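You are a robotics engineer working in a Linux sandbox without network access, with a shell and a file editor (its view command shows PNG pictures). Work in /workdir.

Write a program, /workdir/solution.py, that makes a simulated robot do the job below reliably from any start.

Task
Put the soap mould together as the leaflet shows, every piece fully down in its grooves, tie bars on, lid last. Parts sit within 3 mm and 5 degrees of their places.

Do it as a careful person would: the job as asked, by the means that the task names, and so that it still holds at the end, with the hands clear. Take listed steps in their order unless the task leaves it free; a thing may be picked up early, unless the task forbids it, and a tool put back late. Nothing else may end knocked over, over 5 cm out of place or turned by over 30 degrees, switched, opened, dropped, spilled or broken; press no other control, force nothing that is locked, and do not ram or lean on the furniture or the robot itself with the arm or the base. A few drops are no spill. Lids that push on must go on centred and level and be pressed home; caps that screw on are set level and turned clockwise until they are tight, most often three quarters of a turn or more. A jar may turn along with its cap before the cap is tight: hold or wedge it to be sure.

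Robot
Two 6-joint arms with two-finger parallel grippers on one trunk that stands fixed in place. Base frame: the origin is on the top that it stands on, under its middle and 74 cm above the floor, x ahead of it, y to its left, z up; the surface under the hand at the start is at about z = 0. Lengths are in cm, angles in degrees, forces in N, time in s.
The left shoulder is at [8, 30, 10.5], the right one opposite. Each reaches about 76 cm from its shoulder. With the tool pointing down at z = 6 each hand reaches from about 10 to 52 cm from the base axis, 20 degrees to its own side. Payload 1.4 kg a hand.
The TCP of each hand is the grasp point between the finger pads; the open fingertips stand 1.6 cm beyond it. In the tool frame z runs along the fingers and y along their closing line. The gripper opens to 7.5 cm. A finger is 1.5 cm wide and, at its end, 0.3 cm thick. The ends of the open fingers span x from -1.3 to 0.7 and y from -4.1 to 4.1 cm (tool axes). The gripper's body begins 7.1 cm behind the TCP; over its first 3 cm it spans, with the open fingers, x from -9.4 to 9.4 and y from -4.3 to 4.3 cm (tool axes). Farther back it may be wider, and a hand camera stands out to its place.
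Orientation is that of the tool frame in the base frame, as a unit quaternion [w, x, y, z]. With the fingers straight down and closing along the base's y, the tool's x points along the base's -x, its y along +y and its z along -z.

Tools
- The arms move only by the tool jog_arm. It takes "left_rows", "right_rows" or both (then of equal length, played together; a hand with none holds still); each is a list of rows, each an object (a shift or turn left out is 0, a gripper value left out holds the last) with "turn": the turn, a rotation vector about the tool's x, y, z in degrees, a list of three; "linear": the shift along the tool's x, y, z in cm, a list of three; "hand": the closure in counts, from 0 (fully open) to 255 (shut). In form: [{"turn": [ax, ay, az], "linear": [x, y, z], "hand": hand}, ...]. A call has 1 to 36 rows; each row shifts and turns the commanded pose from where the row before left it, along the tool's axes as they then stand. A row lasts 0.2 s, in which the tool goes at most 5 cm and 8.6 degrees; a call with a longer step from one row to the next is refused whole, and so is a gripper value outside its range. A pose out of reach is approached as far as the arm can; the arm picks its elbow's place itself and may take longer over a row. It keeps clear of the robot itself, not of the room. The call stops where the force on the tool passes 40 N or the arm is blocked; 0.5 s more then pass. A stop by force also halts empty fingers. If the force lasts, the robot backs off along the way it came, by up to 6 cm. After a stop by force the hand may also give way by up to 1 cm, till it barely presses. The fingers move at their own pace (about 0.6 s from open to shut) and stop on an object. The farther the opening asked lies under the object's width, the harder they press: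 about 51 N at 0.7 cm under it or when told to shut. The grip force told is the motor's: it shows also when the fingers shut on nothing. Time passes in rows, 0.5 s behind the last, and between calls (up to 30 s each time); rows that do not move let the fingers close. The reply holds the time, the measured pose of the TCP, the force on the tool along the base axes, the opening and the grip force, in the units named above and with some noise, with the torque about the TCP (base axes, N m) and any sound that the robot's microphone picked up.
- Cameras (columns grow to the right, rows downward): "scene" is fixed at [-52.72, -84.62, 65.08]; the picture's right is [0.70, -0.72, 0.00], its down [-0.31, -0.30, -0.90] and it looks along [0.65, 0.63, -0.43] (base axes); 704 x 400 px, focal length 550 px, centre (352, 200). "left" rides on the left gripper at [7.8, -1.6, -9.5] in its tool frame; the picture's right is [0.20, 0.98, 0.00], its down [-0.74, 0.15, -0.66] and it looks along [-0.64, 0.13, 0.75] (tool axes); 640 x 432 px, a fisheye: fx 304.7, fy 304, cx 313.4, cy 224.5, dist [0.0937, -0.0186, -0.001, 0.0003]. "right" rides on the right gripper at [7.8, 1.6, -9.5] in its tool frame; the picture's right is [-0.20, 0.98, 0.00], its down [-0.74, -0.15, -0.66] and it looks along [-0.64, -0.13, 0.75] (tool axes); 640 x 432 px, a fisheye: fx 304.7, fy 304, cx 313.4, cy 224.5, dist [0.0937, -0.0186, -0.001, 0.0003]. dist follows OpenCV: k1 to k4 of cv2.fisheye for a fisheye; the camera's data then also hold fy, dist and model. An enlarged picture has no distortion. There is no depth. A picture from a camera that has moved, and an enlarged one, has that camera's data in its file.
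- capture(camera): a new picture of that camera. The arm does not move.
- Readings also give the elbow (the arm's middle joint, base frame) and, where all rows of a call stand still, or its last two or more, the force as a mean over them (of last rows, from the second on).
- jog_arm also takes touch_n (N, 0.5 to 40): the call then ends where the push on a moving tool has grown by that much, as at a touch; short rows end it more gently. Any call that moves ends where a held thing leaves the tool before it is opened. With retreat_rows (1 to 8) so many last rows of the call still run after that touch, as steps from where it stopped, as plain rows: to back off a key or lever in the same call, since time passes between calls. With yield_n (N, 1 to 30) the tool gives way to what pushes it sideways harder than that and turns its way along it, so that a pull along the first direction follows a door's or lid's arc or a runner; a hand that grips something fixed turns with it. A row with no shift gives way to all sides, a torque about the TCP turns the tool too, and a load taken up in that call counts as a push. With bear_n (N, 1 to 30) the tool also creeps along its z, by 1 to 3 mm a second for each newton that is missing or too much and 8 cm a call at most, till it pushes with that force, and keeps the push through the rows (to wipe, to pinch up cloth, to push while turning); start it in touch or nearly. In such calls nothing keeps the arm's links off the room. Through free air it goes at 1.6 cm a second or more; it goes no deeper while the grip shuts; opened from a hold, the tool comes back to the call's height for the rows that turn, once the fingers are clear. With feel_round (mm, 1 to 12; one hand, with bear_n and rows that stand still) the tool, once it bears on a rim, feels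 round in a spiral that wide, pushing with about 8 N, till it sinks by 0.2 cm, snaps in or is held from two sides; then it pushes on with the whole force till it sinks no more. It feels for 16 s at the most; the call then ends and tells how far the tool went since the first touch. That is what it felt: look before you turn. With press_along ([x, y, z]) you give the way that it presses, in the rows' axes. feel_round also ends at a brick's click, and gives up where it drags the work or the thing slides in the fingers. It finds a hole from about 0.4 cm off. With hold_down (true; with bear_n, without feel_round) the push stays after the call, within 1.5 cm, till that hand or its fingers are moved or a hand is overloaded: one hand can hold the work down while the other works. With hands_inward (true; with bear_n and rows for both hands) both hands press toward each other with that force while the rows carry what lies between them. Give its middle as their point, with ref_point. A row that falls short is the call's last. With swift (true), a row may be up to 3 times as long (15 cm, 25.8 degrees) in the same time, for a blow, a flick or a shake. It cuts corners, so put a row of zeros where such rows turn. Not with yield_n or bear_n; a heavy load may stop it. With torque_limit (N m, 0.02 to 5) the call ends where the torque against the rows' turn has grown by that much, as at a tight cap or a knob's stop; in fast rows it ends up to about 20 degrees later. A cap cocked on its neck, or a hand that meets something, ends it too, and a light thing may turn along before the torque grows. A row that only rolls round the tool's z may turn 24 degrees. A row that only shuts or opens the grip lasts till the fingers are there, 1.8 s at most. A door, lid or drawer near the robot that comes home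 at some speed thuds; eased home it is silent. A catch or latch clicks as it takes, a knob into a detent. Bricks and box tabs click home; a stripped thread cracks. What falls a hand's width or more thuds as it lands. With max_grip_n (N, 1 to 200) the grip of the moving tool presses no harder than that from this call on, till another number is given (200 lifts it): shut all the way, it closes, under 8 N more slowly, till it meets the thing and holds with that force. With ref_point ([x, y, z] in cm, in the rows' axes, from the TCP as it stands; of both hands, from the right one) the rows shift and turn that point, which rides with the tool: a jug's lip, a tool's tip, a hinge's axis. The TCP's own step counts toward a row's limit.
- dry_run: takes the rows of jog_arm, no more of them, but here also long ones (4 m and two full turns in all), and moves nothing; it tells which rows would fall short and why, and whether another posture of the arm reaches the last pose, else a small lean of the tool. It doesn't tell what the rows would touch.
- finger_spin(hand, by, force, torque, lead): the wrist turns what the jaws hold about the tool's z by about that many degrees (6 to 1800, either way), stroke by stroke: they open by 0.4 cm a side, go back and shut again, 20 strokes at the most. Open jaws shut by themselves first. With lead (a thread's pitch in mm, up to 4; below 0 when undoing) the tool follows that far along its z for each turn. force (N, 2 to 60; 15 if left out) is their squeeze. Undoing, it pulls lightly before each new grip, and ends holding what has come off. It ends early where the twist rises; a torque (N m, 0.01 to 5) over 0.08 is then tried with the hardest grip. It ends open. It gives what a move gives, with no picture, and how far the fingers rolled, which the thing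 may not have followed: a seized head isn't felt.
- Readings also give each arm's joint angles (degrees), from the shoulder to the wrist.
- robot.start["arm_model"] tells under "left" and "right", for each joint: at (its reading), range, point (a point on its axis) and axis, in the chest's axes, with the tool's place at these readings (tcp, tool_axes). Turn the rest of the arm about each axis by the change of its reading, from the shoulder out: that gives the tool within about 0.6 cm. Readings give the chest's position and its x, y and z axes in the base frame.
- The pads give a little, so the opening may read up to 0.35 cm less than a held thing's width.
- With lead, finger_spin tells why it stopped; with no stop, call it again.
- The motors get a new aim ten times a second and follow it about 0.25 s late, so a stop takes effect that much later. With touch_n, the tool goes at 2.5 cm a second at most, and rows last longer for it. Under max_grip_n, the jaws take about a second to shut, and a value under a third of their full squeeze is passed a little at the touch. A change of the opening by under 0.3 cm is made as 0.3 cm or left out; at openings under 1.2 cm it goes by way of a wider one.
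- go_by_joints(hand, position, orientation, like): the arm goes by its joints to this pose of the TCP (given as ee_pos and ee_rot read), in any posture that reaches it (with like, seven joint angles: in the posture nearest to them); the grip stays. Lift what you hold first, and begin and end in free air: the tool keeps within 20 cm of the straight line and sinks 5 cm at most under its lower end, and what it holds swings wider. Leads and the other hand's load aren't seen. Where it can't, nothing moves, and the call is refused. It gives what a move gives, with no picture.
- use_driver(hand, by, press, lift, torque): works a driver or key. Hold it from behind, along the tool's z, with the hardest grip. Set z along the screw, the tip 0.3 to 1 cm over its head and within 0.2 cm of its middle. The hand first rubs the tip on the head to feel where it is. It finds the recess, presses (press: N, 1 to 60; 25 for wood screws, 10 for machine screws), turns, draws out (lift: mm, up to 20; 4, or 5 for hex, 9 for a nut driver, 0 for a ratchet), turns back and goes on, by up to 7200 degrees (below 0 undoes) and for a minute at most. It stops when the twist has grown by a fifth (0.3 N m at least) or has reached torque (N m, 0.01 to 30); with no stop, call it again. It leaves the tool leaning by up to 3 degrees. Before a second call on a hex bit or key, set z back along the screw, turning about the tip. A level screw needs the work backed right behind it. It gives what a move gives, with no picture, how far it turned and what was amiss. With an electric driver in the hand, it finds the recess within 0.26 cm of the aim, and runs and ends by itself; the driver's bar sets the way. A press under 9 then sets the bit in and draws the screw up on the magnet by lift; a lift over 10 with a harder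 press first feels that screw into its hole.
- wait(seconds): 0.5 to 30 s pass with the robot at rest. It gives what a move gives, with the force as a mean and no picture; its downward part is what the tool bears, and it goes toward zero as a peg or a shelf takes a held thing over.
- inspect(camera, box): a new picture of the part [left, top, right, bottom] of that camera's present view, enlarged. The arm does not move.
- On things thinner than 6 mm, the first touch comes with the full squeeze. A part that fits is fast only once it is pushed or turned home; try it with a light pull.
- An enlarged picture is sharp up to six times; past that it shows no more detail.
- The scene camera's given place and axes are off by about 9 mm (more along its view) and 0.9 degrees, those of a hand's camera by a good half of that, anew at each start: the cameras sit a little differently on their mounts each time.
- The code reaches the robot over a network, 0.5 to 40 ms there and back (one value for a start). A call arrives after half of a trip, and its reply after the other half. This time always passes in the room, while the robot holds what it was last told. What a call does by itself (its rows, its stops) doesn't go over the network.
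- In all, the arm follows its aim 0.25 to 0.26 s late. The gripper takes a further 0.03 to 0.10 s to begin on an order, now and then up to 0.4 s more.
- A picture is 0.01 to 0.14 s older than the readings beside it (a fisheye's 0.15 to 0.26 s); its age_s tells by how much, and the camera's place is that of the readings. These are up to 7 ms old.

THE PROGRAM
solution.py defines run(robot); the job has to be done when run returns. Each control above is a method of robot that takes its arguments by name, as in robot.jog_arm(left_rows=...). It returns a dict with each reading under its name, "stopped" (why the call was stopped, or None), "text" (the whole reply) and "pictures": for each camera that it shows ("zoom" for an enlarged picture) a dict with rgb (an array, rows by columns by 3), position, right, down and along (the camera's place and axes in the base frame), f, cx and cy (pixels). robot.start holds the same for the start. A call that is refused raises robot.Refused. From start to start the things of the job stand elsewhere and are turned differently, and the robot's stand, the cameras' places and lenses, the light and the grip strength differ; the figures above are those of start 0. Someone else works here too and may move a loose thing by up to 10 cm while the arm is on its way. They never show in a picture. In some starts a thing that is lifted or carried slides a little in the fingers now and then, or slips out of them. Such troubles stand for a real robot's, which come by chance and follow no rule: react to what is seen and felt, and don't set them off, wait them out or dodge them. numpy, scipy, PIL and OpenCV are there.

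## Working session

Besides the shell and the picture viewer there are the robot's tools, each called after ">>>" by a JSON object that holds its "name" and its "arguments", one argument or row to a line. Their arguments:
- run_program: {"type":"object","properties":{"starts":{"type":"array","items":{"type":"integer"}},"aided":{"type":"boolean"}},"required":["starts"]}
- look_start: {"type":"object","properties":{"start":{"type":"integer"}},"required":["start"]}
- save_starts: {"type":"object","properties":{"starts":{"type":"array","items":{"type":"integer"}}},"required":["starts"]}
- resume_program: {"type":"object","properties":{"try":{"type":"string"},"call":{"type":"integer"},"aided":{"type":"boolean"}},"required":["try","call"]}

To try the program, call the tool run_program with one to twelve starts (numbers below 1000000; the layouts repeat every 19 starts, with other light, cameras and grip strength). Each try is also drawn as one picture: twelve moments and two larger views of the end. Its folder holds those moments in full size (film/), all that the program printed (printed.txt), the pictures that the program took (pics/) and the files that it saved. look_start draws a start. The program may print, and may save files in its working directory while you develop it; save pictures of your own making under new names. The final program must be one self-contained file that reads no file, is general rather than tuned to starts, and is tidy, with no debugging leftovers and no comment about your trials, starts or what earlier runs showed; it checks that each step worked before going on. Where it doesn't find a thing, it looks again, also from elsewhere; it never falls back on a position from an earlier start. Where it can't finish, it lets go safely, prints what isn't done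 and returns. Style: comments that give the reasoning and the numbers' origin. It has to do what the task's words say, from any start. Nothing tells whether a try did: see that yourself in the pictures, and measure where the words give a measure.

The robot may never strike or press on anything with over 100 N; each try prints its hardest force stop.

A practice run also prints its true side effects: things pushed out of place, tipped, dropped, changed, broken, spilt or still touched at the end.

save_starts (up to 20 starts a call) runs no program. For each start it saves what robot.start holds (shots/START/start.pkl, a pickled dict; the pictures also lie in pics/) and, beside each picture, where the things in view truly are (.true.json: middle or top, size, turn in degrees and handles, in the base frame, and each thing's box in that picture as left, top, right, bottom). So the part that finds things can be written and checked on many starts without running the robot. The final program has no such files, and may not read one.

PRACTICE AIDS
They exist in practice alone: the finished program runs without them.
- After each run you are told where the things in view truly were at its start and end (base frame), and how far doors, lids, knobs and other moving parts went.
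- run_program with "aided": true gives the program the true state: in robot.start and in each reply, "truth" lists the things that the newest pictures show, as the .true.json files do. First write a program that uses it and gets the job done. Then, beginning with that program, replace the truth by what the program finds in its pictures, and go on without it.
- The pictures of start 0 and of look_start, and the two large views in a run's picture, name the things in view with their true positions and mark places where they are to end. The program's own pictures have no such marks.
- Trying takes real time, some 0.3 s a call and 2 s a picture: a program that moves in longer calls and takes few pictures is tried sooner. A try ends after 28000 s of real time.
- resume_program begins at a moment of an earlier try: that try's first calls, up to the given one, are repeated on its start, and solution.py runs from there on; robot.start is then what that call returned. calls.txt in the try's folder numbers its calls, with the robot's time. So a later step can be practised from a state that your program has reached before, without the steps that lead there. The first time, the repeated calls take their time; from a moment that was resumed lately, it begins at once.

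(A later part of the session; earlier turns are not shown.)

```bash
cd /workdir && cat src/f_find.py src/g_seat.py
```

```text
# ---------------------------------------------------------------- finding things
# A thing is first sought by its colour and outline in a plan of the table. The edge fit then
# has to confirm the find, which also rules out the drawings on the leaflet.

CELL = 0.5
PLAN = np.dstack(np.meshgrid(np.arange(2, 68, CELL), np.arange(-64, 66, CELL)))


def ramp(value, low, high):
    return np.clip((value - low) / (high - low), 0, 1)


def evidence(tones, paint):
    """From -1 to 1: how much log colours, taken relative to the grey fingers, speak for a paint.
    Each ramp lies about half way between that paint and its nearest rival in PAINT."""
    red, green, blue = np.moveaxis(tones, -1, 0)
    is_red = ramp(red - 2 * green + blue, 0.22, 0.42)
    is_wood = ramp(red - blue, 0.29, 0.39) * (1 - is_red)
    is_white = ramp(green, 0.4, 0.6) * (1 - ramp(np.abs(red - blue), 0.08, 0.14))
    if paint == 'blue':  # what lies on a board doesn't speak against it
        return 2 * ramp(blue - red, 0.12, 0.28) - 1 + np.maximum(is_red + is_wood, is_white)
    return 2 * {'red': is_red, 'white': is_white}.get(paint, is_wood) - 1


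class Plan:
    """A picture's evidence for a paint, leaving out what known things explain or hide."""

    def __init__(self, world, picture, camera, paint):
        self.picture, self.camera, self.stride = picture, camera, 3
        pixels = np.dstack(np.meshgrid(*[np.arange(0.0, n, self.stride) for n in picture.size]))
        rays, things = picture.rays(pixels.reshape(-1, 2)) @ camera[:3, :3].T, world.known()
        reach, label, expected = trace(things, [thing.pose for thing in things], camera[:3, 3], rays)
        met = camera[:3, 3] + reach[:, None] * rays
        tones = np.log(picture.colours(pixels).reshape(-1, 3) + 2)
        grey = np.log(PAINT['grip'])
        fingers = (label > 0) & (expected == grey).all(1)  # they tell the camera's colour cast
        values = evidence(tones - np.median(tones[fingers], 0), paint) * (evidence(expected - grey, paint) < 0.5)
        self.values = values.reshape(pixels.shape[:2]).astype(np.float32)
        self.cover = cv2.dilate(met[:, 2].reshape(pixels.shape[:2]).astype(np.float32), np.ones((3, 3)))

    def level(self, height):
        """The evidence on a level plane; 0 where the picture tells nothing."""
        seen = apply(inv(self.camera), np.dstack([PLAN, np.full(PLAN.shape[:2], height)]))
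        pixels = self.picture.project(seen)
        values, cover = (cv2.remap(a, (pixels / self.stride).astype(np.float32), None, cv2.INTER_LINEAR)
                         for a in (self.values, self.cover))
        return values * (self.picture.shows(pixels) & (cover < height + 2) & (np.linalg.norm(seen, axis=2) < 60))

    def rectangles(self, size, height, count=5):
        """The best places for a rectangle that is painted inside and not round about."""
        level, rim = self.level(height), np.clip(min(size) / 4, 1.0, 2.5)
        half = int(np.hypot(*(size / 2 + rim)) / CELL) + 1
        cells = CELL * np.dstack(np.meshgrid(*[np.arange(-half, half + 1)] * 2))
        angles, scores = np.arange(-90.0, 90.0, 4.0), []
        for angle in angles:
            outside = (np.abs(cells @ turn(z=angle)[:2, :2]) - size / 2).max(2)
            inner = ramp(-outside, -CELL / 2, CELL / 2)
            ring = ramp(-outside, -rim - CELL / 2, -rim + CELL / 2) - inner
            kernel = inner / inner.sum() - 0.5 * ring / ring.sum()
            scores.append(cv2.filter2D(level, -1, kernel, borderType=cv2.BORDER_CONSTANT))
        scores, places = np.array(scores), []
        while len(places) < count and scores.max() > 0.15:
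            k, row, column = np.unravel_index(scores.argmax(), scores.shape)
            places.append(shift(*PLAN[row, column]) @ turn(z=angles[k]))
            near = np.linalg.norm(PLAN - PLAN[row, column], axis=2) < rim + 1
            scores[(np.abs(wrap(angles - angles[k], 180)) < 20)[:, None, None] & near] = -1
        return places


def unrest(thing):
    """How far a thing is from lying at rest (cm): inside something else, or with its middle beside what bears it."""
    world, family = thing.world, thing.family()
    points, middle = apply(thing.pose, thing.shape.points[::3]), apply(thing.pose, thing.shape.middle)
    borne = points[(points[:, 2] < 0.4) | (world.distances(points - 0.4 * UP, family) < 0), :2]
    if not len(borne) or world.room([middle], family) < 0:
        return np.inf
    beside = -cv2.pointPolygonTest(cv2.convexHull(borne.astype(np.float32)), tuple(middle[:2]), True)
    return max(2 * beside, -points[:, 2].min(), -world.room(points, family))


def toppled(thing, foot, sign):
    """The pose in which a thin part comes to rest when it falls over from this foot, or None if it can't stand there."""
    points, rest = thing.shape.points[::5], None
    for angle in range(0, 91, 3):
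        leaning = foot @ shift(z=thing.shape.size[1] / 2 * np.sin(angle * DEG)) @ turn(x=sign * angle)
        if thing.world.room(apply(leaning, points), [thing]) < -0.1:
            break
        rest = leaning
    return rest


def discover(hand, picture, thing, lies, rests, guesses=()):
    """Seeks a thing in a picture: near some guessed poses, and by its colour in each of the ways that
    it may lie (turns of its own axes) and rest (a height, and how much that is in doubt, as it is
    for a thing that slants over an edge)."""
    world = hand.world
    thing.forget()
    plan = Plan(world, picture, hand.camera.pose, thing.paint)

    def attempt(guess, doubt):
        thing.put(None, guess, np.abs(carry(pose((inv(guess) @ upright(guess))[:3, :3]))) @ doubt)
        return Fit(world, hand.camera, [picture], thing.family()).search(pixels=10).refine()

    def explained():
        fit = Fit(world, hand.camera, [picture], world.known()).refine((1.8,))
        fit.undo()
        share, count = fit.support()
        return count * (share - 0.55)

    def merit(fit, rests_already):
        """What the thing adds to the edges that are explained: edges taken from its neighbours don't count.
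        An end of it has to show. And as one picture hardly tells a higher thing from a nearer one,
        it has to rest on something."""
        (found, lengthwise), gain = fit.hits(thing.family()), 0
        if found.sum() > 0.65 * len(found) and (found & ~lengthwise).sum() >= 4:
            likely = 1 if rests_already else 0.5 + 0.5 * ramp(unrest(thing), 1.0, 0.25)
            gain = likely * (explained() - without - 0.1 * fit.step @ fit.step)
        fit.undo()
        return gain

    without, doubt = explained(), spread(0.7, 0.4, 0.15, 3, 1, 3)
    finds = [(merit(attempt(guess, doubt), True), guess, doubt) for guess in guesses]
    for lie in lies:
        low, high = np.sort(apply(lie, thing.shape.body), 0)
        for height, play in rests:
            lying, doubt = shift(*-(low + high)[:2] / 2, height - low[2]) @ lie, spread(1.0, 1.0, play, 5 * play, 5 * play, 3)
            for place in plan.rectangles((high - low)[:2], height + 0.75 * (high - low)[2]):
                # A slanting pose has more freedom to fit, so it has to fit better.
                finds.append((merit(attempt(place @ lying, doubt), False) * (1 - play / 2.5), place @ lying, doubt))
    best = max(finds, key=lambda find: find[0], default=[0])
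    thing.forget()
    if best[0] > 0.5 * thing.shape.size.sum():
        attempt(*best[1:]).accept()
    return thing.known
# ---------------------------------------------------------------- putting a held part into its place
# The arm is too soft to slide a part that it presses on, and a blocked part must not be forced.
# So a part is lined up by eye just above its place and lowered lightly. If it doesn't sink, it
# is lifted and tried again a little aside. A slant lets one corner go in before the other.


def standoff(part, where):
    """The height of the highest corner of a part's underside."""
    return apply(where, part.shape.corners * (1, 1, 0))[:, 2].max()


class Seating:
    """Poses are the held part's in the frame of its seat, both turned so that x points away from
    the camera: the part has a far end at +x and a near end at -x."""

    def __init__(self, job, hand, seat, half, attempt):
        self.job, self.hand, self.part, self.seat, self.attempt = job, hand, hand.held, seat, attempt
        self.flip = turn(z=180 * (self.part.local[0, 0] > 0))
        self.far, self.middle, self.near = np.outer([half, 0, -half], [1, 0, 0])
        self.in_view = True  # whether the pictures show enough of the part to tell a slip
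        self.seen = None  # the command at the last look

    def now(self, tool=None):
        return inv(self.seat()) @ (self.hand.pose if tool is None else tool) @ self.part.local @ self.flip

    def at(self, end):
        return apply(self.now(), end)

    def tool(self, target):
        return self.seat() @ target @ self.flip @ inv(self.part.local)

    def slanted(self, end, x, z, slant, far_y=0.0, near_y=0.0):
        """The pose with this end moved by x and z, the far end sloping down, and the ends moved aside."""
        aside = shift(y=(far_y + near_y) / 2) @ turn(z=(far_y - near_y) / (2 * self.far[0]) / DEG)
        return aside @ shift(end[0] + x, 0, z) @ turn(y=slant) @ shift(-end[0])

    def move(self, *targets, pace):
        self.job.go(self.hand, *map(self.tool, targets), pace=pace)

    def look(self, *ends):
        if self.seen is not self.hand.command:
            self.seen = self.hand.command
            self.job.look_at_mould(self.hand, *[(self.part, apply(self.flip, end)) for end in ends], slips=self.in_view)

    def arrive(self, height):
        """Brings the part high over its place, and makes sure that the mould is still there."""
        for _ in range(3):
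            self.job.fly(self.hand, self.tool(height))
            if self.job.base in self.job.look_at_mould(self.hand, slips=True).traced:
                return
            self.job.find_again(self.hand, self.job.base)
        raise Trouble('the mould does not stay in its place')

    def align(self, target, far_limits, near_limits, ends=()):
        """Corrects till a picture shows both ends within their limits of the target, or for a while."""
        def errors(tool):
            now = self.now(tool)
            off = apply(now, [self.far, self.near]) - apply(target, [self.far, self.near])
            return np.r_[(off / [far_limits, near_limits]).ravel(), now[2, 1] / (1.3 * DEG)]
        free = self.hand.steer(lambda tool: errors(tool) / 1.5, 3)
        for _ in range(4 * free):
            self.look(*ends)
            done = np.abs(errors(self.hand.pose)).max() < 1
            free = self.hand.steer(errors)
            if done or not free:
                break
        if not free:
            raise Jam(f'the {self.part.name} met something before it was lined up')

    def hover(self, target):
        self.job.check(self.hand, self.hand.hop(self.hand.solve(self.tool(target), self.hand.joints)[0]))

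    def sinks(self, end, rim, *steps, depth=0.5):
        """Lowers the part from where it is, and tells whether this end got so deep under the rim.
        Friction alone may hold it back by 7 mm, so an end that has begun to go in is led farther."""
        targets = [step @ self.now() for step in steps]
        for path in (targets, [shift(z=-0.5) @ targets[-1]]):
            self.move(*path, pace=0.4)
            if self.at(end)[2] < rim - 0.2:
                self.look()  # the readings don't show it if the part has turned in the fingers
            if not rim - depth < self.at(end)[2] < rim - 0.2:
                break
        return self.at(end)[2] < rim - depth

    def down(self):
        """Lowers a part that has entered, in steps. It is led 3 mm too far, which the soft arm turns into a few newtons."""
        for wiggle in (0.0, 1.5, -1.5):
            height = self.now()[2, 3]
            for z in np.linspace(height, -0.3, int(max(height, 0) / 1.8) + 2)[1:]:
                self.move(shift(z=z) @ turn(y=wiggle), pace=0.5)
                if self.now()[2, 3] > z + 0.8:
                    break
            else:
                return
            self.move(shift(z=0.5) @ self.now(), pace=0.3)


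def seat_side(seating):
    """The far corner goes into the groove short of its end. Sliding it up to that end brings the
    near corner over the groove, and the walls guide the lower edge as it comes level."""
    s, rim = seating, BASE_SIZE[2] - GROOVE_FLOOR
    s.arrive(s.slanted(s.far, -0.8, rim + 4, 4))
    for y in (0, 0.06, -0.06, 0, 0.12, -0.12, 0.18, -0.18):  # steps under the 1 mm of play
        above = s.slanted(s.far, -0.8, rim + 0.7, 4, y, y)
        s.hover(above)
        s.align(above, (0.4, 0.035, 0.3), (0.4, 0.15, 0.6))
        if s.sinks(s.far, rim, shift(z=-rim - 0.5)):
            break
    else:
        return False
    for push in (0.3, 0.6, 0.9):
        s.move(s.slanted(s.far, push, 0.2, 4), s.slanted(s.far, push, 0.1, 1), s.slanted(s.far, 0.1, -0.2, 0), pace=0.3)
        s.look()
        if s.at(s.near)[2] < rim - 0.5:
            return True
        s.move(s.slanted(s.far, 0.0, 0.0, 4), pace=0.4)
    return False


def seat_plate(seating):
    """The far corner goes into its slot first. The loose far side then leans away by up to 5 mm,
    which leaves the near corner a wide way in, 3 mm short of its slot's bottom."""
    s, rim = seating, GROOVE_FLOOR + SIDE_SIZE[2] - BASE_SIZE[2]
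    s.arrive(shift(z=rim + 3))
    # A corner that was too far back may have sunk beside the side, so a new attempt begins farther ahead.
    for x, y in ((0, 0), (0, 0.07), (-0.25, -0.07), (-0.25, 0.03), (-0.1, 0.14), (-0.1, -0.14), (-0.45, 0)):
        above = s.slanted(s.far, x - 0.2 + 0.2 * (s.attempt % 2), rim + 0.5, 10, y, y)
        s.hover(above)
        s.align(above, (0.13, 0.04, 0.25), (0.3, 0.1, 0.5), [s.far])
        if s.sinks(s.far, rim, shift(z=-1.1), shift(0.3 - x, 0, -1.65), depth=0.7):
            break
    else:
        return False
    s.in_view, far_y = False, y
    for k, (x, y) in enumerate(((0, 0), (0, 0.07), (0.25, -0.07), (0.4, 0.02), (0.25, 0.14), (0.25, -0.14))):
        above = s.slanted(s.near, x + 0.25, rim + 0.5, 10, far_y, y)
        if k:
            s.hover(above)
        s.align(above, (1.0, 0.1, 0.7), (1.0, 0.04, 0.4))
        if s.at(s.far)[2] > rim - 0.3:
            break
        if s.sinks(s.near, rim, shift(z=-1.5)):
            s.move(s.slanted(s.near, 0.1, rim - 2.2, 0), pace=0.4)
            return True
    return False


def seat_tie(seating):
    """The pins' chamfers catch a hole from 2 mm off, so the bar goes onto both at once."""
    s, rim = seating, GROOVE_FLOOR + PIN_TOP - MOULD_TOP
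    s.arrive(shift(z=rim + 3))
    for x, y in ((0, 0), (-0.2, 0), (0.2, 0), (0, 0.15), (0, -0.15), (-0.4, 0), (0.4, 0)):
        above = shift(x, y, rim + 0.5)
        s.hover(above)
        s.align(above, (0.1, 0.07, 0.3), (0.1, 0.07, 0.3))
        if s.sinks(s.middle, rim, shift(z=-1.6)):
            return True
    return False


def seat_lid(seating):
    """The tie bars leave the lid 3 mm at each end, and the mould leaves its plug 2 mm all round. So it
    is lined up over the bars, and once more between them. It may tip on its knob: every corner has to sink."""
    s, limits = seating, (0.1, 0.07, 0.25)
    s.job.watch(s.job.other(s.hand))
    s.arrive(shift(z=TIE_SIZE[2] + 3))
    for x, y in ((0, 0), (0, 0), (0.12, 0), (-0.12, 0), (0, 0.12), (0, -0.12)):
        s.hover(shift(x, y, TIE_SIZE[2] + 0.6))
        for rim, over, under in ((TIE_SIZE[2], 0.6, 0.7), (PLUG_SIZE[2], 0.4, 0.7)):
            s.align(shift(x, y, rim + over), limits, limits)
            s.move(shift(z=rim - under - s.now()[2, 3]) @ s.now(), pace=0.3)
            s.look()
            if standoff(s.part, s.now()) > rim - 0.2:
                break
        else:
            return True
    return False
```

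```bash
cd /workdir && cat src/h_scene.py
```

```text
# ---------------------------------------------------------------- the table and what is on it

SKY = 11.6  # the highest things, the pins, reach up to 10.6
LEAFLET_X = 49.0  # where the leaflet may begin
STILL, HALF_TURN, ON_EDGE = np.eye(4), turn(z=180), turn(x=90)
IN_HAND = spread(0.5, 0.05, 0.35, 0.4, 4, 0.4)  # the pads hold a part's faces, but it may slide along them
ON_EDGES = IN_HAND[[0, 2, 1, 3, 5, 4]]  # the same where they hold its top and bottom
LOOSE = spread(1.0, 1.0, 1.0, 8, 5, 3)  # a part seen once may lie a board's height off, or slant over its edge
ON_KNOB = spread(0.4, 0.4, 0.35, 4, 4, 5)  # a round knob squares nothing up


def by_edges(part):
    """Whether a held part has its top and bottom between the pads."""
    return abs(part.local[1, 2]) > 0.7


class Scene:
    """The things, and how the hands move over them and look at them."""

    def __init__(self, robot):
        self.world = world = World()
        self.left, self.right = Hand(world, robot, 'left'), Hand(world, robot, 'right')
        for hand in (self.left, self.right):  # the fingers in view tell how the camera sits
            Fit(world, hand.camera, [Picture(robot.start['pictures'][hand.side])], hand.fingers).search().refine().accept()

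        def parts(count, name, shape, paint):
            return [Thing(world, name, shape, paint) for _ in range(count)]
        self.base = Thing(world, 'base', base_shape(), 'beech')
        self.stand, self.rack = Thing(world, 'stand', stand_shape(), 'blue'), Thing(world, 'rack', rack_shape(), 'blue')
        self.lid = Thing(world, 'lid', lid_shape(), 'pine')
        self.sides = parts(2, 'side', side_shape(), 'pine')
        self.ends = parts(2, 'end board', plain(END_SIZE, 'beech', glare=0.7), 'beech')
        self.dividers = parts(5, 'divider', plain(DIVIDER_SIZE, 'white', bevel=0.06), 'white')
        self.ties = parts(2, 'tie bar', plain(TIE_SIZE, 'red', bevel=0.08), 'red')
        # The holders' slots, measured like the parts; the pictures have to confirm what stands in them.
        for side, y, facing in zip(self.sides, STAND_Y, (HALF_TURN, STILL)):
            side.put(self.stand, shift(0, y, BOARD_TOP) @ facing, spread(0.3, 0.1, 0.02, 0.3, 0.1, 0.3))
        for plate, x in zip(self.dividers + self.ends, RACK_X):
            plate.put(self.rack, shift(x, RACK_Y, BOARD_TOP) @ turn(z=90), spread(0.1, 0.1, 0.02, 0.5, 0.1, 0.5))
        self.thin = self.sides + self.dividers + self.ends
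        # Where each part can be put down. The rack's block is empty by the time that a tie bar is taken.
        self.homes = {part: (part.parent, part.rest) for part in self.thin}
        self.homes.update({tie: (self.rack, shift(0, RACK_Y, HOLDER_TOP)) for tie in self.ties})
        self.homes[self.lid] = self.stand, shift(0, -5.8, BOARD_TOP)
        self.handled, self.watcher = set(), None

    # ---- moving

    def other(self, hand):
        return self.right if hand is self.left else self.left

    def go(self, hand, *poses, **options):
        self.check(hand, hand.line(*poses, **options))

    def check(self, hand, stopped):
        if hand.held and hand.opening < hand.width / 2:
            part, hand.held = hand.held, None
            part.put(None, upright(part.pose), np.zeros(6))
            raise Slip(f'the {part.name} slipped out')
        if stopped:
            raise Jam(f'the {hand.side} arm was stopped ({stopped})')

    def raised(self, hand, tool):
        """This pose, lifted till the hand and its load pass over everything."""
        lowest = min(tool[2, 3] - 1.8, apply(tool, BODY)[:, 2].min())
        if hand.held:
            corners = apply(tool @ hand.held.local, hand.held.shape.corners)
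            lowest = min(lowest, corners[:, 2].min() - 1.0)  # it may sink in the grip
        return shift(z=max(SKY + 2 * (self.lid.parent is self.base) - lowest, 0)) @ tool

    def rise(self, hand):
        if self.raised(hand, hand.pose)[2, 3] > hand.pose[2, 3] + 0.5:
            self.go(hand, self.raised(hand, hand.pose))

    def fly(self, hand, goal, opening=None):
        self.rise(hand)
        self.check(hand, hand.swing(self.raised(hand, goal), opening=opening))
        if hand.pose[2, 3] > goal[2, 3] + 1:
            self.go(hand, goal)
        hand.trim()

    def outlook(self, hand, bearing):
        """From here the camera sees the table from about 12 to 50 cm out."""
        return shift(*hand.points[0, :2]) @ turn(z=bearing) @ shift(17, 0, 20) @ aimed(15)

    def park(self, hand):
        self.watcher = None if hand is self.watcher else self.watcher
        self.fly(hand, self.outlook(hand, 20 if hand is self.left else -20), FULL_OPENING)

    def vantages(self, hand, spot, count):
        """So many poses within reach that show a spot well, from directions far apart. The picture
        is free of the fingers from 11 to 41 degrees over its middle."""
        out = np.asarray(spot)[:2] - hand.points[0, :2]
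        poses = [shift(*hand.points[0, :2]) @ turn(z=np.arctan2(out[1], out[0]) / DEG + aside) @ shift(reach, 0, z)
                 @ aimed(lean) @ turn(z=roll) for aside in range(-30, 31, 15) for reach in range(14, 47, 4)
                 for z, lean in ((16, 7), (18, 20)) for roll in (0, 45, -45, 90, -90)]
        cameras = np.array(poses) @ hand.camera.local
        sights = spot - cameras[:, :3, 3]
        right, down, ahead = np.einsum('ni,nij->jn', sights, cameras[:, :3, :3])
        costs = (np.square(np.arctan2(right, ahead) / (20 * DEG)) + np.square((np.arctan2(down, ahead) / DEG + 18) / 8)
                 + np.linalg.norm(sights, axis=1) / 8)
        chosen, apart = [], np.full(len(poses), 35.0)
        while len(chosen) < count and costs.min() < 7:
            k = np.argmin(np.where(costs < 7, costs - apart / 8, np.inf))
            costs[k] = np.inf
            if poses[k][0, 3] < LEAFLET_X and hand.reaches(poses[k]):
                chosen.append(poses[k])
                apart = np.minimum(apart, np.linalg.norm(unit(sights) - unit(sights[k]), axis=1) / DEG)
        return chosen

    def watch(self, hand):
        """Posts a free hand beside the mould, where its camera sees all that the held lid hides from the other one."""
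        if self.watcher is None:
            self.fly(hand, self.base.pose @ shift(0, -19, 25) @ turn(z=90) @ aimed(42), 0)
            self.watcher = hand

    # ---- looking

    def seek(self, hand, things, poses, guesses=()):
        """Looks from these poses (None: from where the hand is) till all the things are found."""
        for view in poses:
            if view is not None:
                self.fly(hand, self.raised(hand, view), None if hand.held else FULL_OPENING)
            picture = hand.capture()
            hand.look(picture=picture)
            if all(thing.known or discover(hand, picture, thing, *self.ways_to_lie(thing), guesses) for thing in things):
                return True
        return False

    def ways_to_lie(self, thing):
        if thing in (self.base, self.stand, self.rack):
            return [STILL] if thing is self.base else [STILL, HALF_TURN], [(0, 0.02)]
        rests = [(0, 0.1), (BOARD_TOP, 0.1), (BOARD_TOP / 2, 0.8)] + [(HOLDER_TOP, 0.4)] * (thing in self.handled)
        if thing in self.sides:  # its outline doesn't tell which way it faces; only its falls do
            return [], []
        return [STILL] if thing is self.lid else [STILL, ON_EDGE], rests

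    def falls(self, part):
        """The poses that a thin part may have come to from its last one: in its slot wholly, by a corner
        or not at all, or fallen over from a foot up to 5 cm aside. It may have struck its neighbours."""
        for other in self.thin:
            if other.parent in (self.stand, self.rack):
                other.loosen(spread(0.03, 0.05, 0, 3, 0, 0.3))
        board, home = self.homes[part]
        depth = HOLDER_TOP - BOARD_TOP
        tilt = depth / part.shape.size[0] / DEG
        poses = [board.pose @ home @ shift(z=z) @ turn(y=angle)
                 for z, angle in ((0, 0), (depth, 0), (depth / 2, tilt), (depth / 2, -tilt))]
        for y in np.arange(-5, 5.1, 0.7):
            for sign in (-1, 1):
                ends = [toppled(part, upright(part.pose) @ shift(0, y, z), sign) for z in (0, BOARD_TOP, HOLDER_TOP)]
                poses += [end for end in ends if end is not None and end[2, 2] < 0.99][:1]
        return poses

    def survey(self):
        left, right = self.left, self.right
        for hand, things, bearings in ((left, [self.base], (-50, -70, -30)), (left, [self.stand, self.lid], (20, 0, 35, -20)),
                                       (right, [self.base], (55,)), (right, [self.rack], (0, 15, -15))):
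            if not self.seek(hand, things, [self.outlook(hand, bearing) for bearing in bearings]):
                raise Trouble('not found: ' + ', '.join(thing.name for thing in things if not thing.known))

    def find_again(self, hand, thing):
        """Seeks a thing from where the hand is, round its last place, and then over all of the table
        that the hand overlooks."""
        if self.watcher:
            self.park(self.watcher)
        sign = 1 if hand is self.left else -1
        views = [None, *self.vantages(hand, thing.pose[:3, 3], 3)] if thing.known else []
        views += [view for x, y in ((18, 37), (35, 40), (50, 36), (35, 52), (32, 15), (32, -5), (15, 12))
                  for view in self.vantages(hand, (x, sign * y, 0), 2)]
        last, guesses = (thing.parent, thing.rest), [thing.pose] if thing.known else []
        if thing in self.thin:
            guesses += self.falls(thing)
        thing.forget()
        if not self.seek(hand, [thing], views, guesses):
            thing.put(*last, np.zeros(6))  # good enough for letting go
            raise Trouble(f'the {thing.name} was not found')

    def measure(self, hand, part):
        """One picture hardly tells a higher thing from a nearer one, so a loose part is looked at
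        closely from two places. False if it is not there."""
        views = self.vantages(hand, apply(part.pose, part.shape.middle), 2)
        part.loosen(LOOSE)
        for view in views:
            self.fly(hand, self.raised(hand, view), FULL_OPENING)
            if not hand.look((part, part.shape.middle), size=part.shape.size[0] + 3).confirms(part):
                return False
        return True

    def reconsider(self, hand, picture, part, guesses, doubt):
        """Moves a part to the best of some guesses, if that fits the picture clearly better than
        its present pose does. It is fitted by itself, as the many edges behind it would drown that."""
        world = self.world

        def attempt(guess):
            part.put(part.parent, guess, doubt)
            return Fit(world, hand.camera, [picture], [part]).search(tries=600).refine()

        def merit(fit):
            share, count = fit.support()
            fit.undo()
            return count * (share - 0.5)
        fit = Fit(world, hand.camera, [picture], [part]).refine((3.0, 1.8))
        share, count = fit.support()
        least = merit(fit) + 0.1 * count + 5
        if share > 0.85:
            return
        before = part.rest, world.state.copy(), world.cover.copy()
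        merits = [merit(attempt(guess)) for guess in guesses]
        if max(merits) > least:
            attempt(guesses[np.argmax(merits)]).accept()
        else:
            part.rest, world.state, world.cover = before

    def look_in_hand(self, hand, eye, picture):
        """A held part may have sunk and tipped between the pads. The eye is the hand that took the picture."""
        guesses = [pose(p=-drop * hand.pose[2, :3]) @ turn(y=tilt) @ hand.gripped
                   for drop in (0.2, 0.8, 1.4) for tilt in (0, -7, 7, -14, 14)]
        self.reconsider(eye, picture, hand.held, guesses, self.play_in_hand(hand.held))

    def play_in_hand(self, part):
        return ON_KNOB if part is self.lid else ON_EDGES if by_edges(part) else IN_HAND

    def look_at_mould(self, hand, *spots, slips=False):
        """Everything that the held part touches gives way a little, so each look starts with new doubt."""
        self.base.loosen(spread(0.05, 0.05, 0, 0, 0, 0.15))
        for side in self.sides:
            if side.parent is self.base:
                side.loosen(spread(0.03, 0.02, 0, 1, 0, 0.05))
        if self.watcher:
            self.lid.loosen(ON_KNOB / 4)
            spots = [(self.lid, (x, 0, LID_SIZE[2])) for x in around(0, LID_SIZE[0])]
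        eye = self.watcher or hand
        picture = eye.capture()
        if slips:
            self.look_in_hand(hand, eye, picture)
        fit = eye.look(*spots, size=5, picture=picture)
        if self.watcher:
            hand.look()
        return fit
```

```bash
cd /workdir && cat src/i_take.py
```

```text
# ---------------------------------------------------------------- taking and letting go

MEETING = np.array([33.0, 0.0, 25.0])  # 40 cm from both arms' feet, and half a gripper's width over the pins
TIP = 1.6  # from the tool's centre to the fingers' ends


class Handling(Scene):
    """Gets parts into the fingers, however they lie. A grasp is the tool's pose in a part's axes."""

    def approach(self, hand, thing, grasp, opening):
        """Brings the open fingers round a thing in stages. False if it is no longer where it was."""
        def errors(height, tool):
            return to_twist(inv(shift(z=height) @ thing.pose @ grasp) @ tool) / spread(0.35, 0.15, 0.3, 1.2, 1.5, 1.2)
        self.fly(hand, self.raised(hand, shift(z=8) @ thing.pose @ grasp), opening)
        for height, pace in ((8, 2), (3.8, 2), (0, 1)):
            goal = shift(z=height) @ thing.pose @ grasp
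            self.go(hand, goal, pace=pace)
            note('  reached',height,tw(inv(goal)@hand.pose),'%.2f'%(hand.pose[2, 3]-goal[2, 3]))
            if hand.pose[2, 3] > goal[2, 3] + (1.5 if height else 0.7):  # more than friction explains
                return False
            hand.trim()
            if thing.parent is None:
                thing.loosen(spread(0.15, 0.15, 0.03, 0.3, 0.3, 0.7))
            fit = hand.look()
            if thing not in fit.traced or height and not fit.confirms(thing):
                return False
            if height < 8:  # the fingers have to be in line before they pass the thing's top
                hand.steer(lambda tool: errors(height, tool) / (2 if height else 1), 2)
        return True

    def width(self, part, grasp):
        return KNOB_WIDTH if part is self.lid else part.shape.size[np.abs(grasp[:3, 1]).argmax()]

    def close(self, hand, width, force=200):
        """Shuts the fingers, and tells whether they hold something this wide; the pads give by 1 mm."""
        hand.grip(0, max_grip_n=force)
        return abs(hand.opening - width + 0.1) < min(0.3, width / 2)

    def withdraw(self, hand, spare, away=6 * UP):
        """Opens the fingers by so much, and draws them away."""
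        hand.held = None
        hand.relax()
        hand.grip(min(hand.opening + spare, FULL_OPENING))
        self.go(hand, pose(p=away) @ hand.pose)

    def pinch(self, hand, part, grasp, spare):
        """Tries to close the fingers on a part. Without a grasp, it is moved to where there may be one."""
        if grasp is None:
            return self.nudge(hand, part)
        width = self.width(part, grasp)
        return self.approach(hand, part, grasp, width + spare) and self.close(hand, width)

    def hold(self, hand, part):
        """Takes note that the fingers have a part. The pads square it up; along them it stays where it was."""
        local = inv(hand.pose) @ part.pose
        if part is not self.lid:
            across = max([*local[:3, :3].T, *-local[:3, :3].T], key=lambda axis: axis[1])
            local = pose(rot(np.cross(across, (0, 1, 0)))) @ local
        local[1, 3] -= apply(local, part.shape.middle)[1]
        if part in self.dividers + self.ends and local[2, 2] > 0:  # a plate has no top or bottom
            local = local @ shift(z=part.shape.size[2]) @ turn(x=180)
        sure = part.parent in (self.stand, self.rack, self.base) or part in self.ties
        part.put(hand, local, np.zeros(6))
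        part.loosen(spread(0.15, 0.08, 0.15, 0.7, 1.0, 0.7) if sure else self.play_in_hand(part) / 2)
        hand.held, hand.width, hand.gripped = part, hand.opening, local
        self.handled.add(part)

    def take(self, hand, part, seize):
        """Lifts a part, once seize() has closed the fingers on it. Till then it is sought again and again."""
        for attempt in range(8):
            if part.known and (part.parent or self.measure(hand, part)) and seize():
                break
            if hand.squeeze > 5:
                self.withdraw(hand, 1.5)
            self.find_again(hand, part.parent if part.parent in (self.stand, self.rack) and not attempt else part)
        else:
            raise Trouble(f'the {part.name} could not be gripped')
        # What stands in a slot is drawn straight out of it.
        stood, holder = part.pose, part.parent
        self.hold(hand, part)
        self.go(hand, shift(z=6.5 if holder is self.base else 2.5) @ (stood @ inv(part.local) if holder else hand.pose), pace=0.8)
        self.rise(hand)
        self.inspect(hand)

    def inspect(self, hand):
        picture = hand.capture()
        self.look_in_hand(hand, hand, picture)
        hand.look(picture=picture)

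    def release(self, hand, spare, away=6 * UP):
        """Lets go of the held part where it is."""
        hand.held.put(None, hand.held.pose, spread(0.3, 0.3, 0.3, 2, 2, 2))
        self.withdraw(hand, spare, away)

    def put_back(self, hand, lies=(STILL, HALF_TURN)):
        """Sets the held part down at its home, in the one of these turns that the hand reaches best."""
        part = hand.held
        board, home = self.homes[part]
        places = [board.pose @ home @ shift(*-apply(lie, part.shape.middle)[:2], -apply(lie, part.shape.corners)[:, 2].min()) @ lie
                  for lie in lies]
        place = min(places, key=lambda place: hand.solve(place @ inv(part.local), margin=5)[1])
        self.fly(hand, shift(z=3) @ place @ inv(part.local))
        self.inspect(hand)
        self.go(hand, *[shift(z=z) @ place @ inv(part.local) for z in (2.5, -0.3)], pace=0.5)
        self.release(hand, 1.2, -6 * hand.pose[:3, 2])

    def delivers(self, hand, grasp, places, margin=2.0):
        """Whether the hand can lower a part that it holds so into one of these places."""
        return any(hand.reaches(place @ grasp, shift(z=4) @ place @ grasp, margin=margin) for place in places)

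    def best_grasp(self, hand, part, grasps, spare, places=()):
        """The first of these grasps with room for the hand, that reaches the part and one of its places, or None."""
        def fits(grasp, room):
            tools = [shift(z=z) @ part.pose @ grasp for z in (0, 2, 8)]
            opening = spare and min(self.width(part, grasp) + spare, FULL_OPENING)
            return (all(hand.room(tool, opening, [part]) > room for tool in tools)
                    and hand.reaches(*tools, shift(z=SKY + 2 - tools[0][2, 3]) @ tools[0])
                    and (not places or self.delivers(hand, grasp, places, 5.0))
                    and hand.clear(tools[0]))
        return next((grasp for room in (0.25, 0.05) for grasp in grasps if fits(grasp, room)), None)

    def top(self, part):
        """The middle of the face of a lying part that is uppermost, in the part's axes."""
        lie = max((turn(x=angle) for angle in (0, 90, 180, 270)), key=lambda lie: (part.pose @ lie)[2, 2])
        return shift(*part.shape.middle) @ lie @ shift(z=np.abs(lie[:3, 2]) @ part.shape.size / 2)

    def nudge(self, hand, part):
        """Draws a part 3 cm by its top with the shut fingers: away from what is in the way, and to easier reach."""
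        top = part.pose @ self.top(part)
        outline = apply(part.pose, part.shape.points[::10]) + 0.3 * UP
        ways = np.array([turn(z=heading(top) + angle)[:3, 0] for angle in range(0, 360, 30)])
        runs = np.cumprod([[self.world.room(outline + length * way, [part]) > -0.2 for length in np.arange(0.5, 5.1, 0.5)]
                           for way in ways], axis=1).sum(1) / 2
        out = (top[:3, 3] - hand.points[0]) * (1, 1, 0)
        wish = runs @ ways / len(ways) + (32 * unit(out) - out) / 15
        way = ways[np.argmax(ways @ wish + runs)]
        # The fingers' lowest corner comes down behind the middle, so that the part doesn't tip.
        touches = [inv(part.pose) @ pose(p=top[:3, 3] - 0.4 * way + 0.6 * UP) @ turn(z=np.arctan2(out[1], out[0]) / DEG + angle)
                   @ aimed(lean) @ shift(-0.7, 0, -TIP) for lean in (20, 5, 35) for angle in (0, 45, -45, 90, -90)]
        touch = self.best_grasp(hand, part, touches, 0)
        if touch is None:
            raise Trouble(f'the {part.name} lies where the hand cannot take it')
        if self.approach(hand, part, touch, 0):
            pressed = shift(z=-0.5) @ part.pose @ touch
            self.go(hand, pressed, pace=0.3)
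            self.go(hand, pose(p=4.5 * way) @ pressed, pace=0.3, bear_n=2)  # the soft arm lags by a third of that
            hand.relax()
            self.rise(hand)
            part.put(None, pose(p=2.5 * way) @ part.pose, np.zeros(6))

    # ---- thin parts that have fallen over

    def take_thin(self, hand, part, grasp, spare):
        """Gets a side or a plate into the hand with this grasp, or with its twin from the other end."""
        def standing():
            return min((grasp, HALF_TURN @ grasp), key=lambda grasp: hand.strain(upright(part.pose) @ grasp))

        def seize():
            lean = np.arcsin(abs(part.pose[2, 1])) / DEG
            if lean < 12:
                return self.pinch(hand, part, standing(), spare)
            return self.erect(hand, part, standing()) if lean < 52 else self.pinch_edges(hand, part)
        self.take(hand, part, seize)
        if by_edges(part):
            self.turn_in_hand(hand, part, grasp)

    def erect(self, hand, part, grasp):
        """One finger goes down behind the top of a leaning part, and draws it upright over its foot."""
        thick, height = part.shape.size[1:]
        foot, under = shift(z=part.pose[2, 3]) @ upright(part.pose), -np.sign(part.pose[2, 1])
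        edge = apply(inv(foot) @ part.pose, (0, under * thick / 2, height))
        hook = shift(0, edge[1] - under * 0.9, edge[2] + 0.5 - apply(grasp, (0.7, 0, TIP))[2]) @ grasp
        hook = inv(part.pose) @ foot @ hook
        if not self.approach(hand, part, hook, thick + 2.2):
            return False
        foot, behind = shift(z=part.pose[2, 3]) @ upright(part.pose), shift(z=-1.4) @ part.pose @ hook
        over = foot @ shift(z=-0.5) @ grasp  # half a centimetre deeper, as the part may drop into its slot
        self.go(hand, behind, blend(behind, shift(z=behind[2, 3] - over[2, 3]) @ over, 0.7), pace=0.4)
        self.go(hand, over, pace=0.3, opening=thick + 0.8)
        part.put(None, foot, np.zeros(6))
        return self.close(hand, thick)

    def pinch_edges(self, hand, part):
        """Takes a lying part by its long edges, with the fingers' very ends on what it lies on."""
        top = self.top(part)
        grasps = [top @ flip @ shift(along, 0, 0.4 - part.shape.size[1]) @ aimed(lean) @ shift(z=-TIP)
                  for lean in (0, 10, -10, 20, -20) for along in (-2.5, -3.9, 0, 2.5, 3.9) for flip in (STILL, HALF_TURN)]
        grasp, width = self.best_grasp(hand, part, grasps, 1.4), part.shape.size[2]
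        if grasp is None:
            return self.nudge(hand, part)
        if not self.approach(hand, part, grasp, min(width + 1.4, FULL_OPENING)):
            return False
        self.go(hand, part.pose @ pose(p=-0.9 * top[:3, 2]) @ grasp, pace=0.3)
        return self.close(hand, width, 15 if part in self.dividers else 200)  # a divider is not to buckle

    def turn_in_hand(self, hand, part, grasp):
        """The other hand holds a part by one end, while this one changes from its edges to its faces."""
        helper = self.other(hand)
        end = min((STILL, HALF_TURN), key=lambda end: (inv(part.local @ end) @ shift(z=-9))[0, 3])
        by_end = end @ shift(*part.shape.middle) @ shift(part.shape.size[0] / 2 - 0.8) @ HALF_TURN @ aimed(90)
        self.pass_over(hand, helper, [by_end, by_end @ HALF_TURN])
        # The fingers keep 15 mm from the helper's; a plate may be taken either way up.
        end = turn(z=180 * (inv(part.local)[0, 3] < 0))
        ways_up = [STILL, shift(z=part.shape.size[2]) @ turn(x=180)][:1 if part in self.sides else 2]
        self.pass_over(helper, hand, [way @ end @ shift(-0.7) @ grasp for way in ways_up])

    def pass_over(self, giver, taker, grasps):
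        """Passes the held part to the other hand, in the turn and with the grasp that strain both arms least."""
        part, given = giver.held, inv(giver.held.local)
        options = []
        for grasp, yaw, roll, pitch in product(grasps, range(0, 360, 30), range(0, 360, 30), (-25, 0, 25)):
            turned = turn(z=yaw) @ turn(y=pitch) @ turn(x=roll)
            place = pose(p=MEETING - apply(turned, (given + grasp)[:3, 3] / 2)) @ turned
            corners, tools = apply(place, part.shape.corners), [(giver, place @ given), (taker, place @ grasp)]
            if (corners[:, 0].max() < LEAFLET_X and corners[:, 2].min() > SKY + 2
                    and all(tool[:3, 2] @ unit(MEETING - hand.points[0] - 30 * UP) > 0.3 for hand, tool in tools)):
                tools.append((taker, place @ grasp @ shift(z=-9)))
                options.append((sum(hand.strain(tool) for hand, tool in tools), place, grasp))
        _, place, grasp = min(options, key=lambda option: option[0])
        self.fly(giver, place @ given)
        self.inspect(giver)
        self.fly(taker, part.pose @ grasp @ shift(z=-9), 4.5)
        for back in (4, 0):
            taker.trim()
            taker.look()
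            self.go(taker, part.pose @ grasp @ shift(z=-back), pace=1)
        if not self.close(taker, part.shape.size[1]):
            self.withdraw(taker, 3, -9 * taker.pose[:3, 2])
            raise Trouble(f'the {part.name} could not be passed from hand to hand')
        self.hold(taker, part)
        self.withdraw(giver, 3, -8 * giver.pose[:3, 2])
        self.park(giver)
        self.inspect(taker)
```

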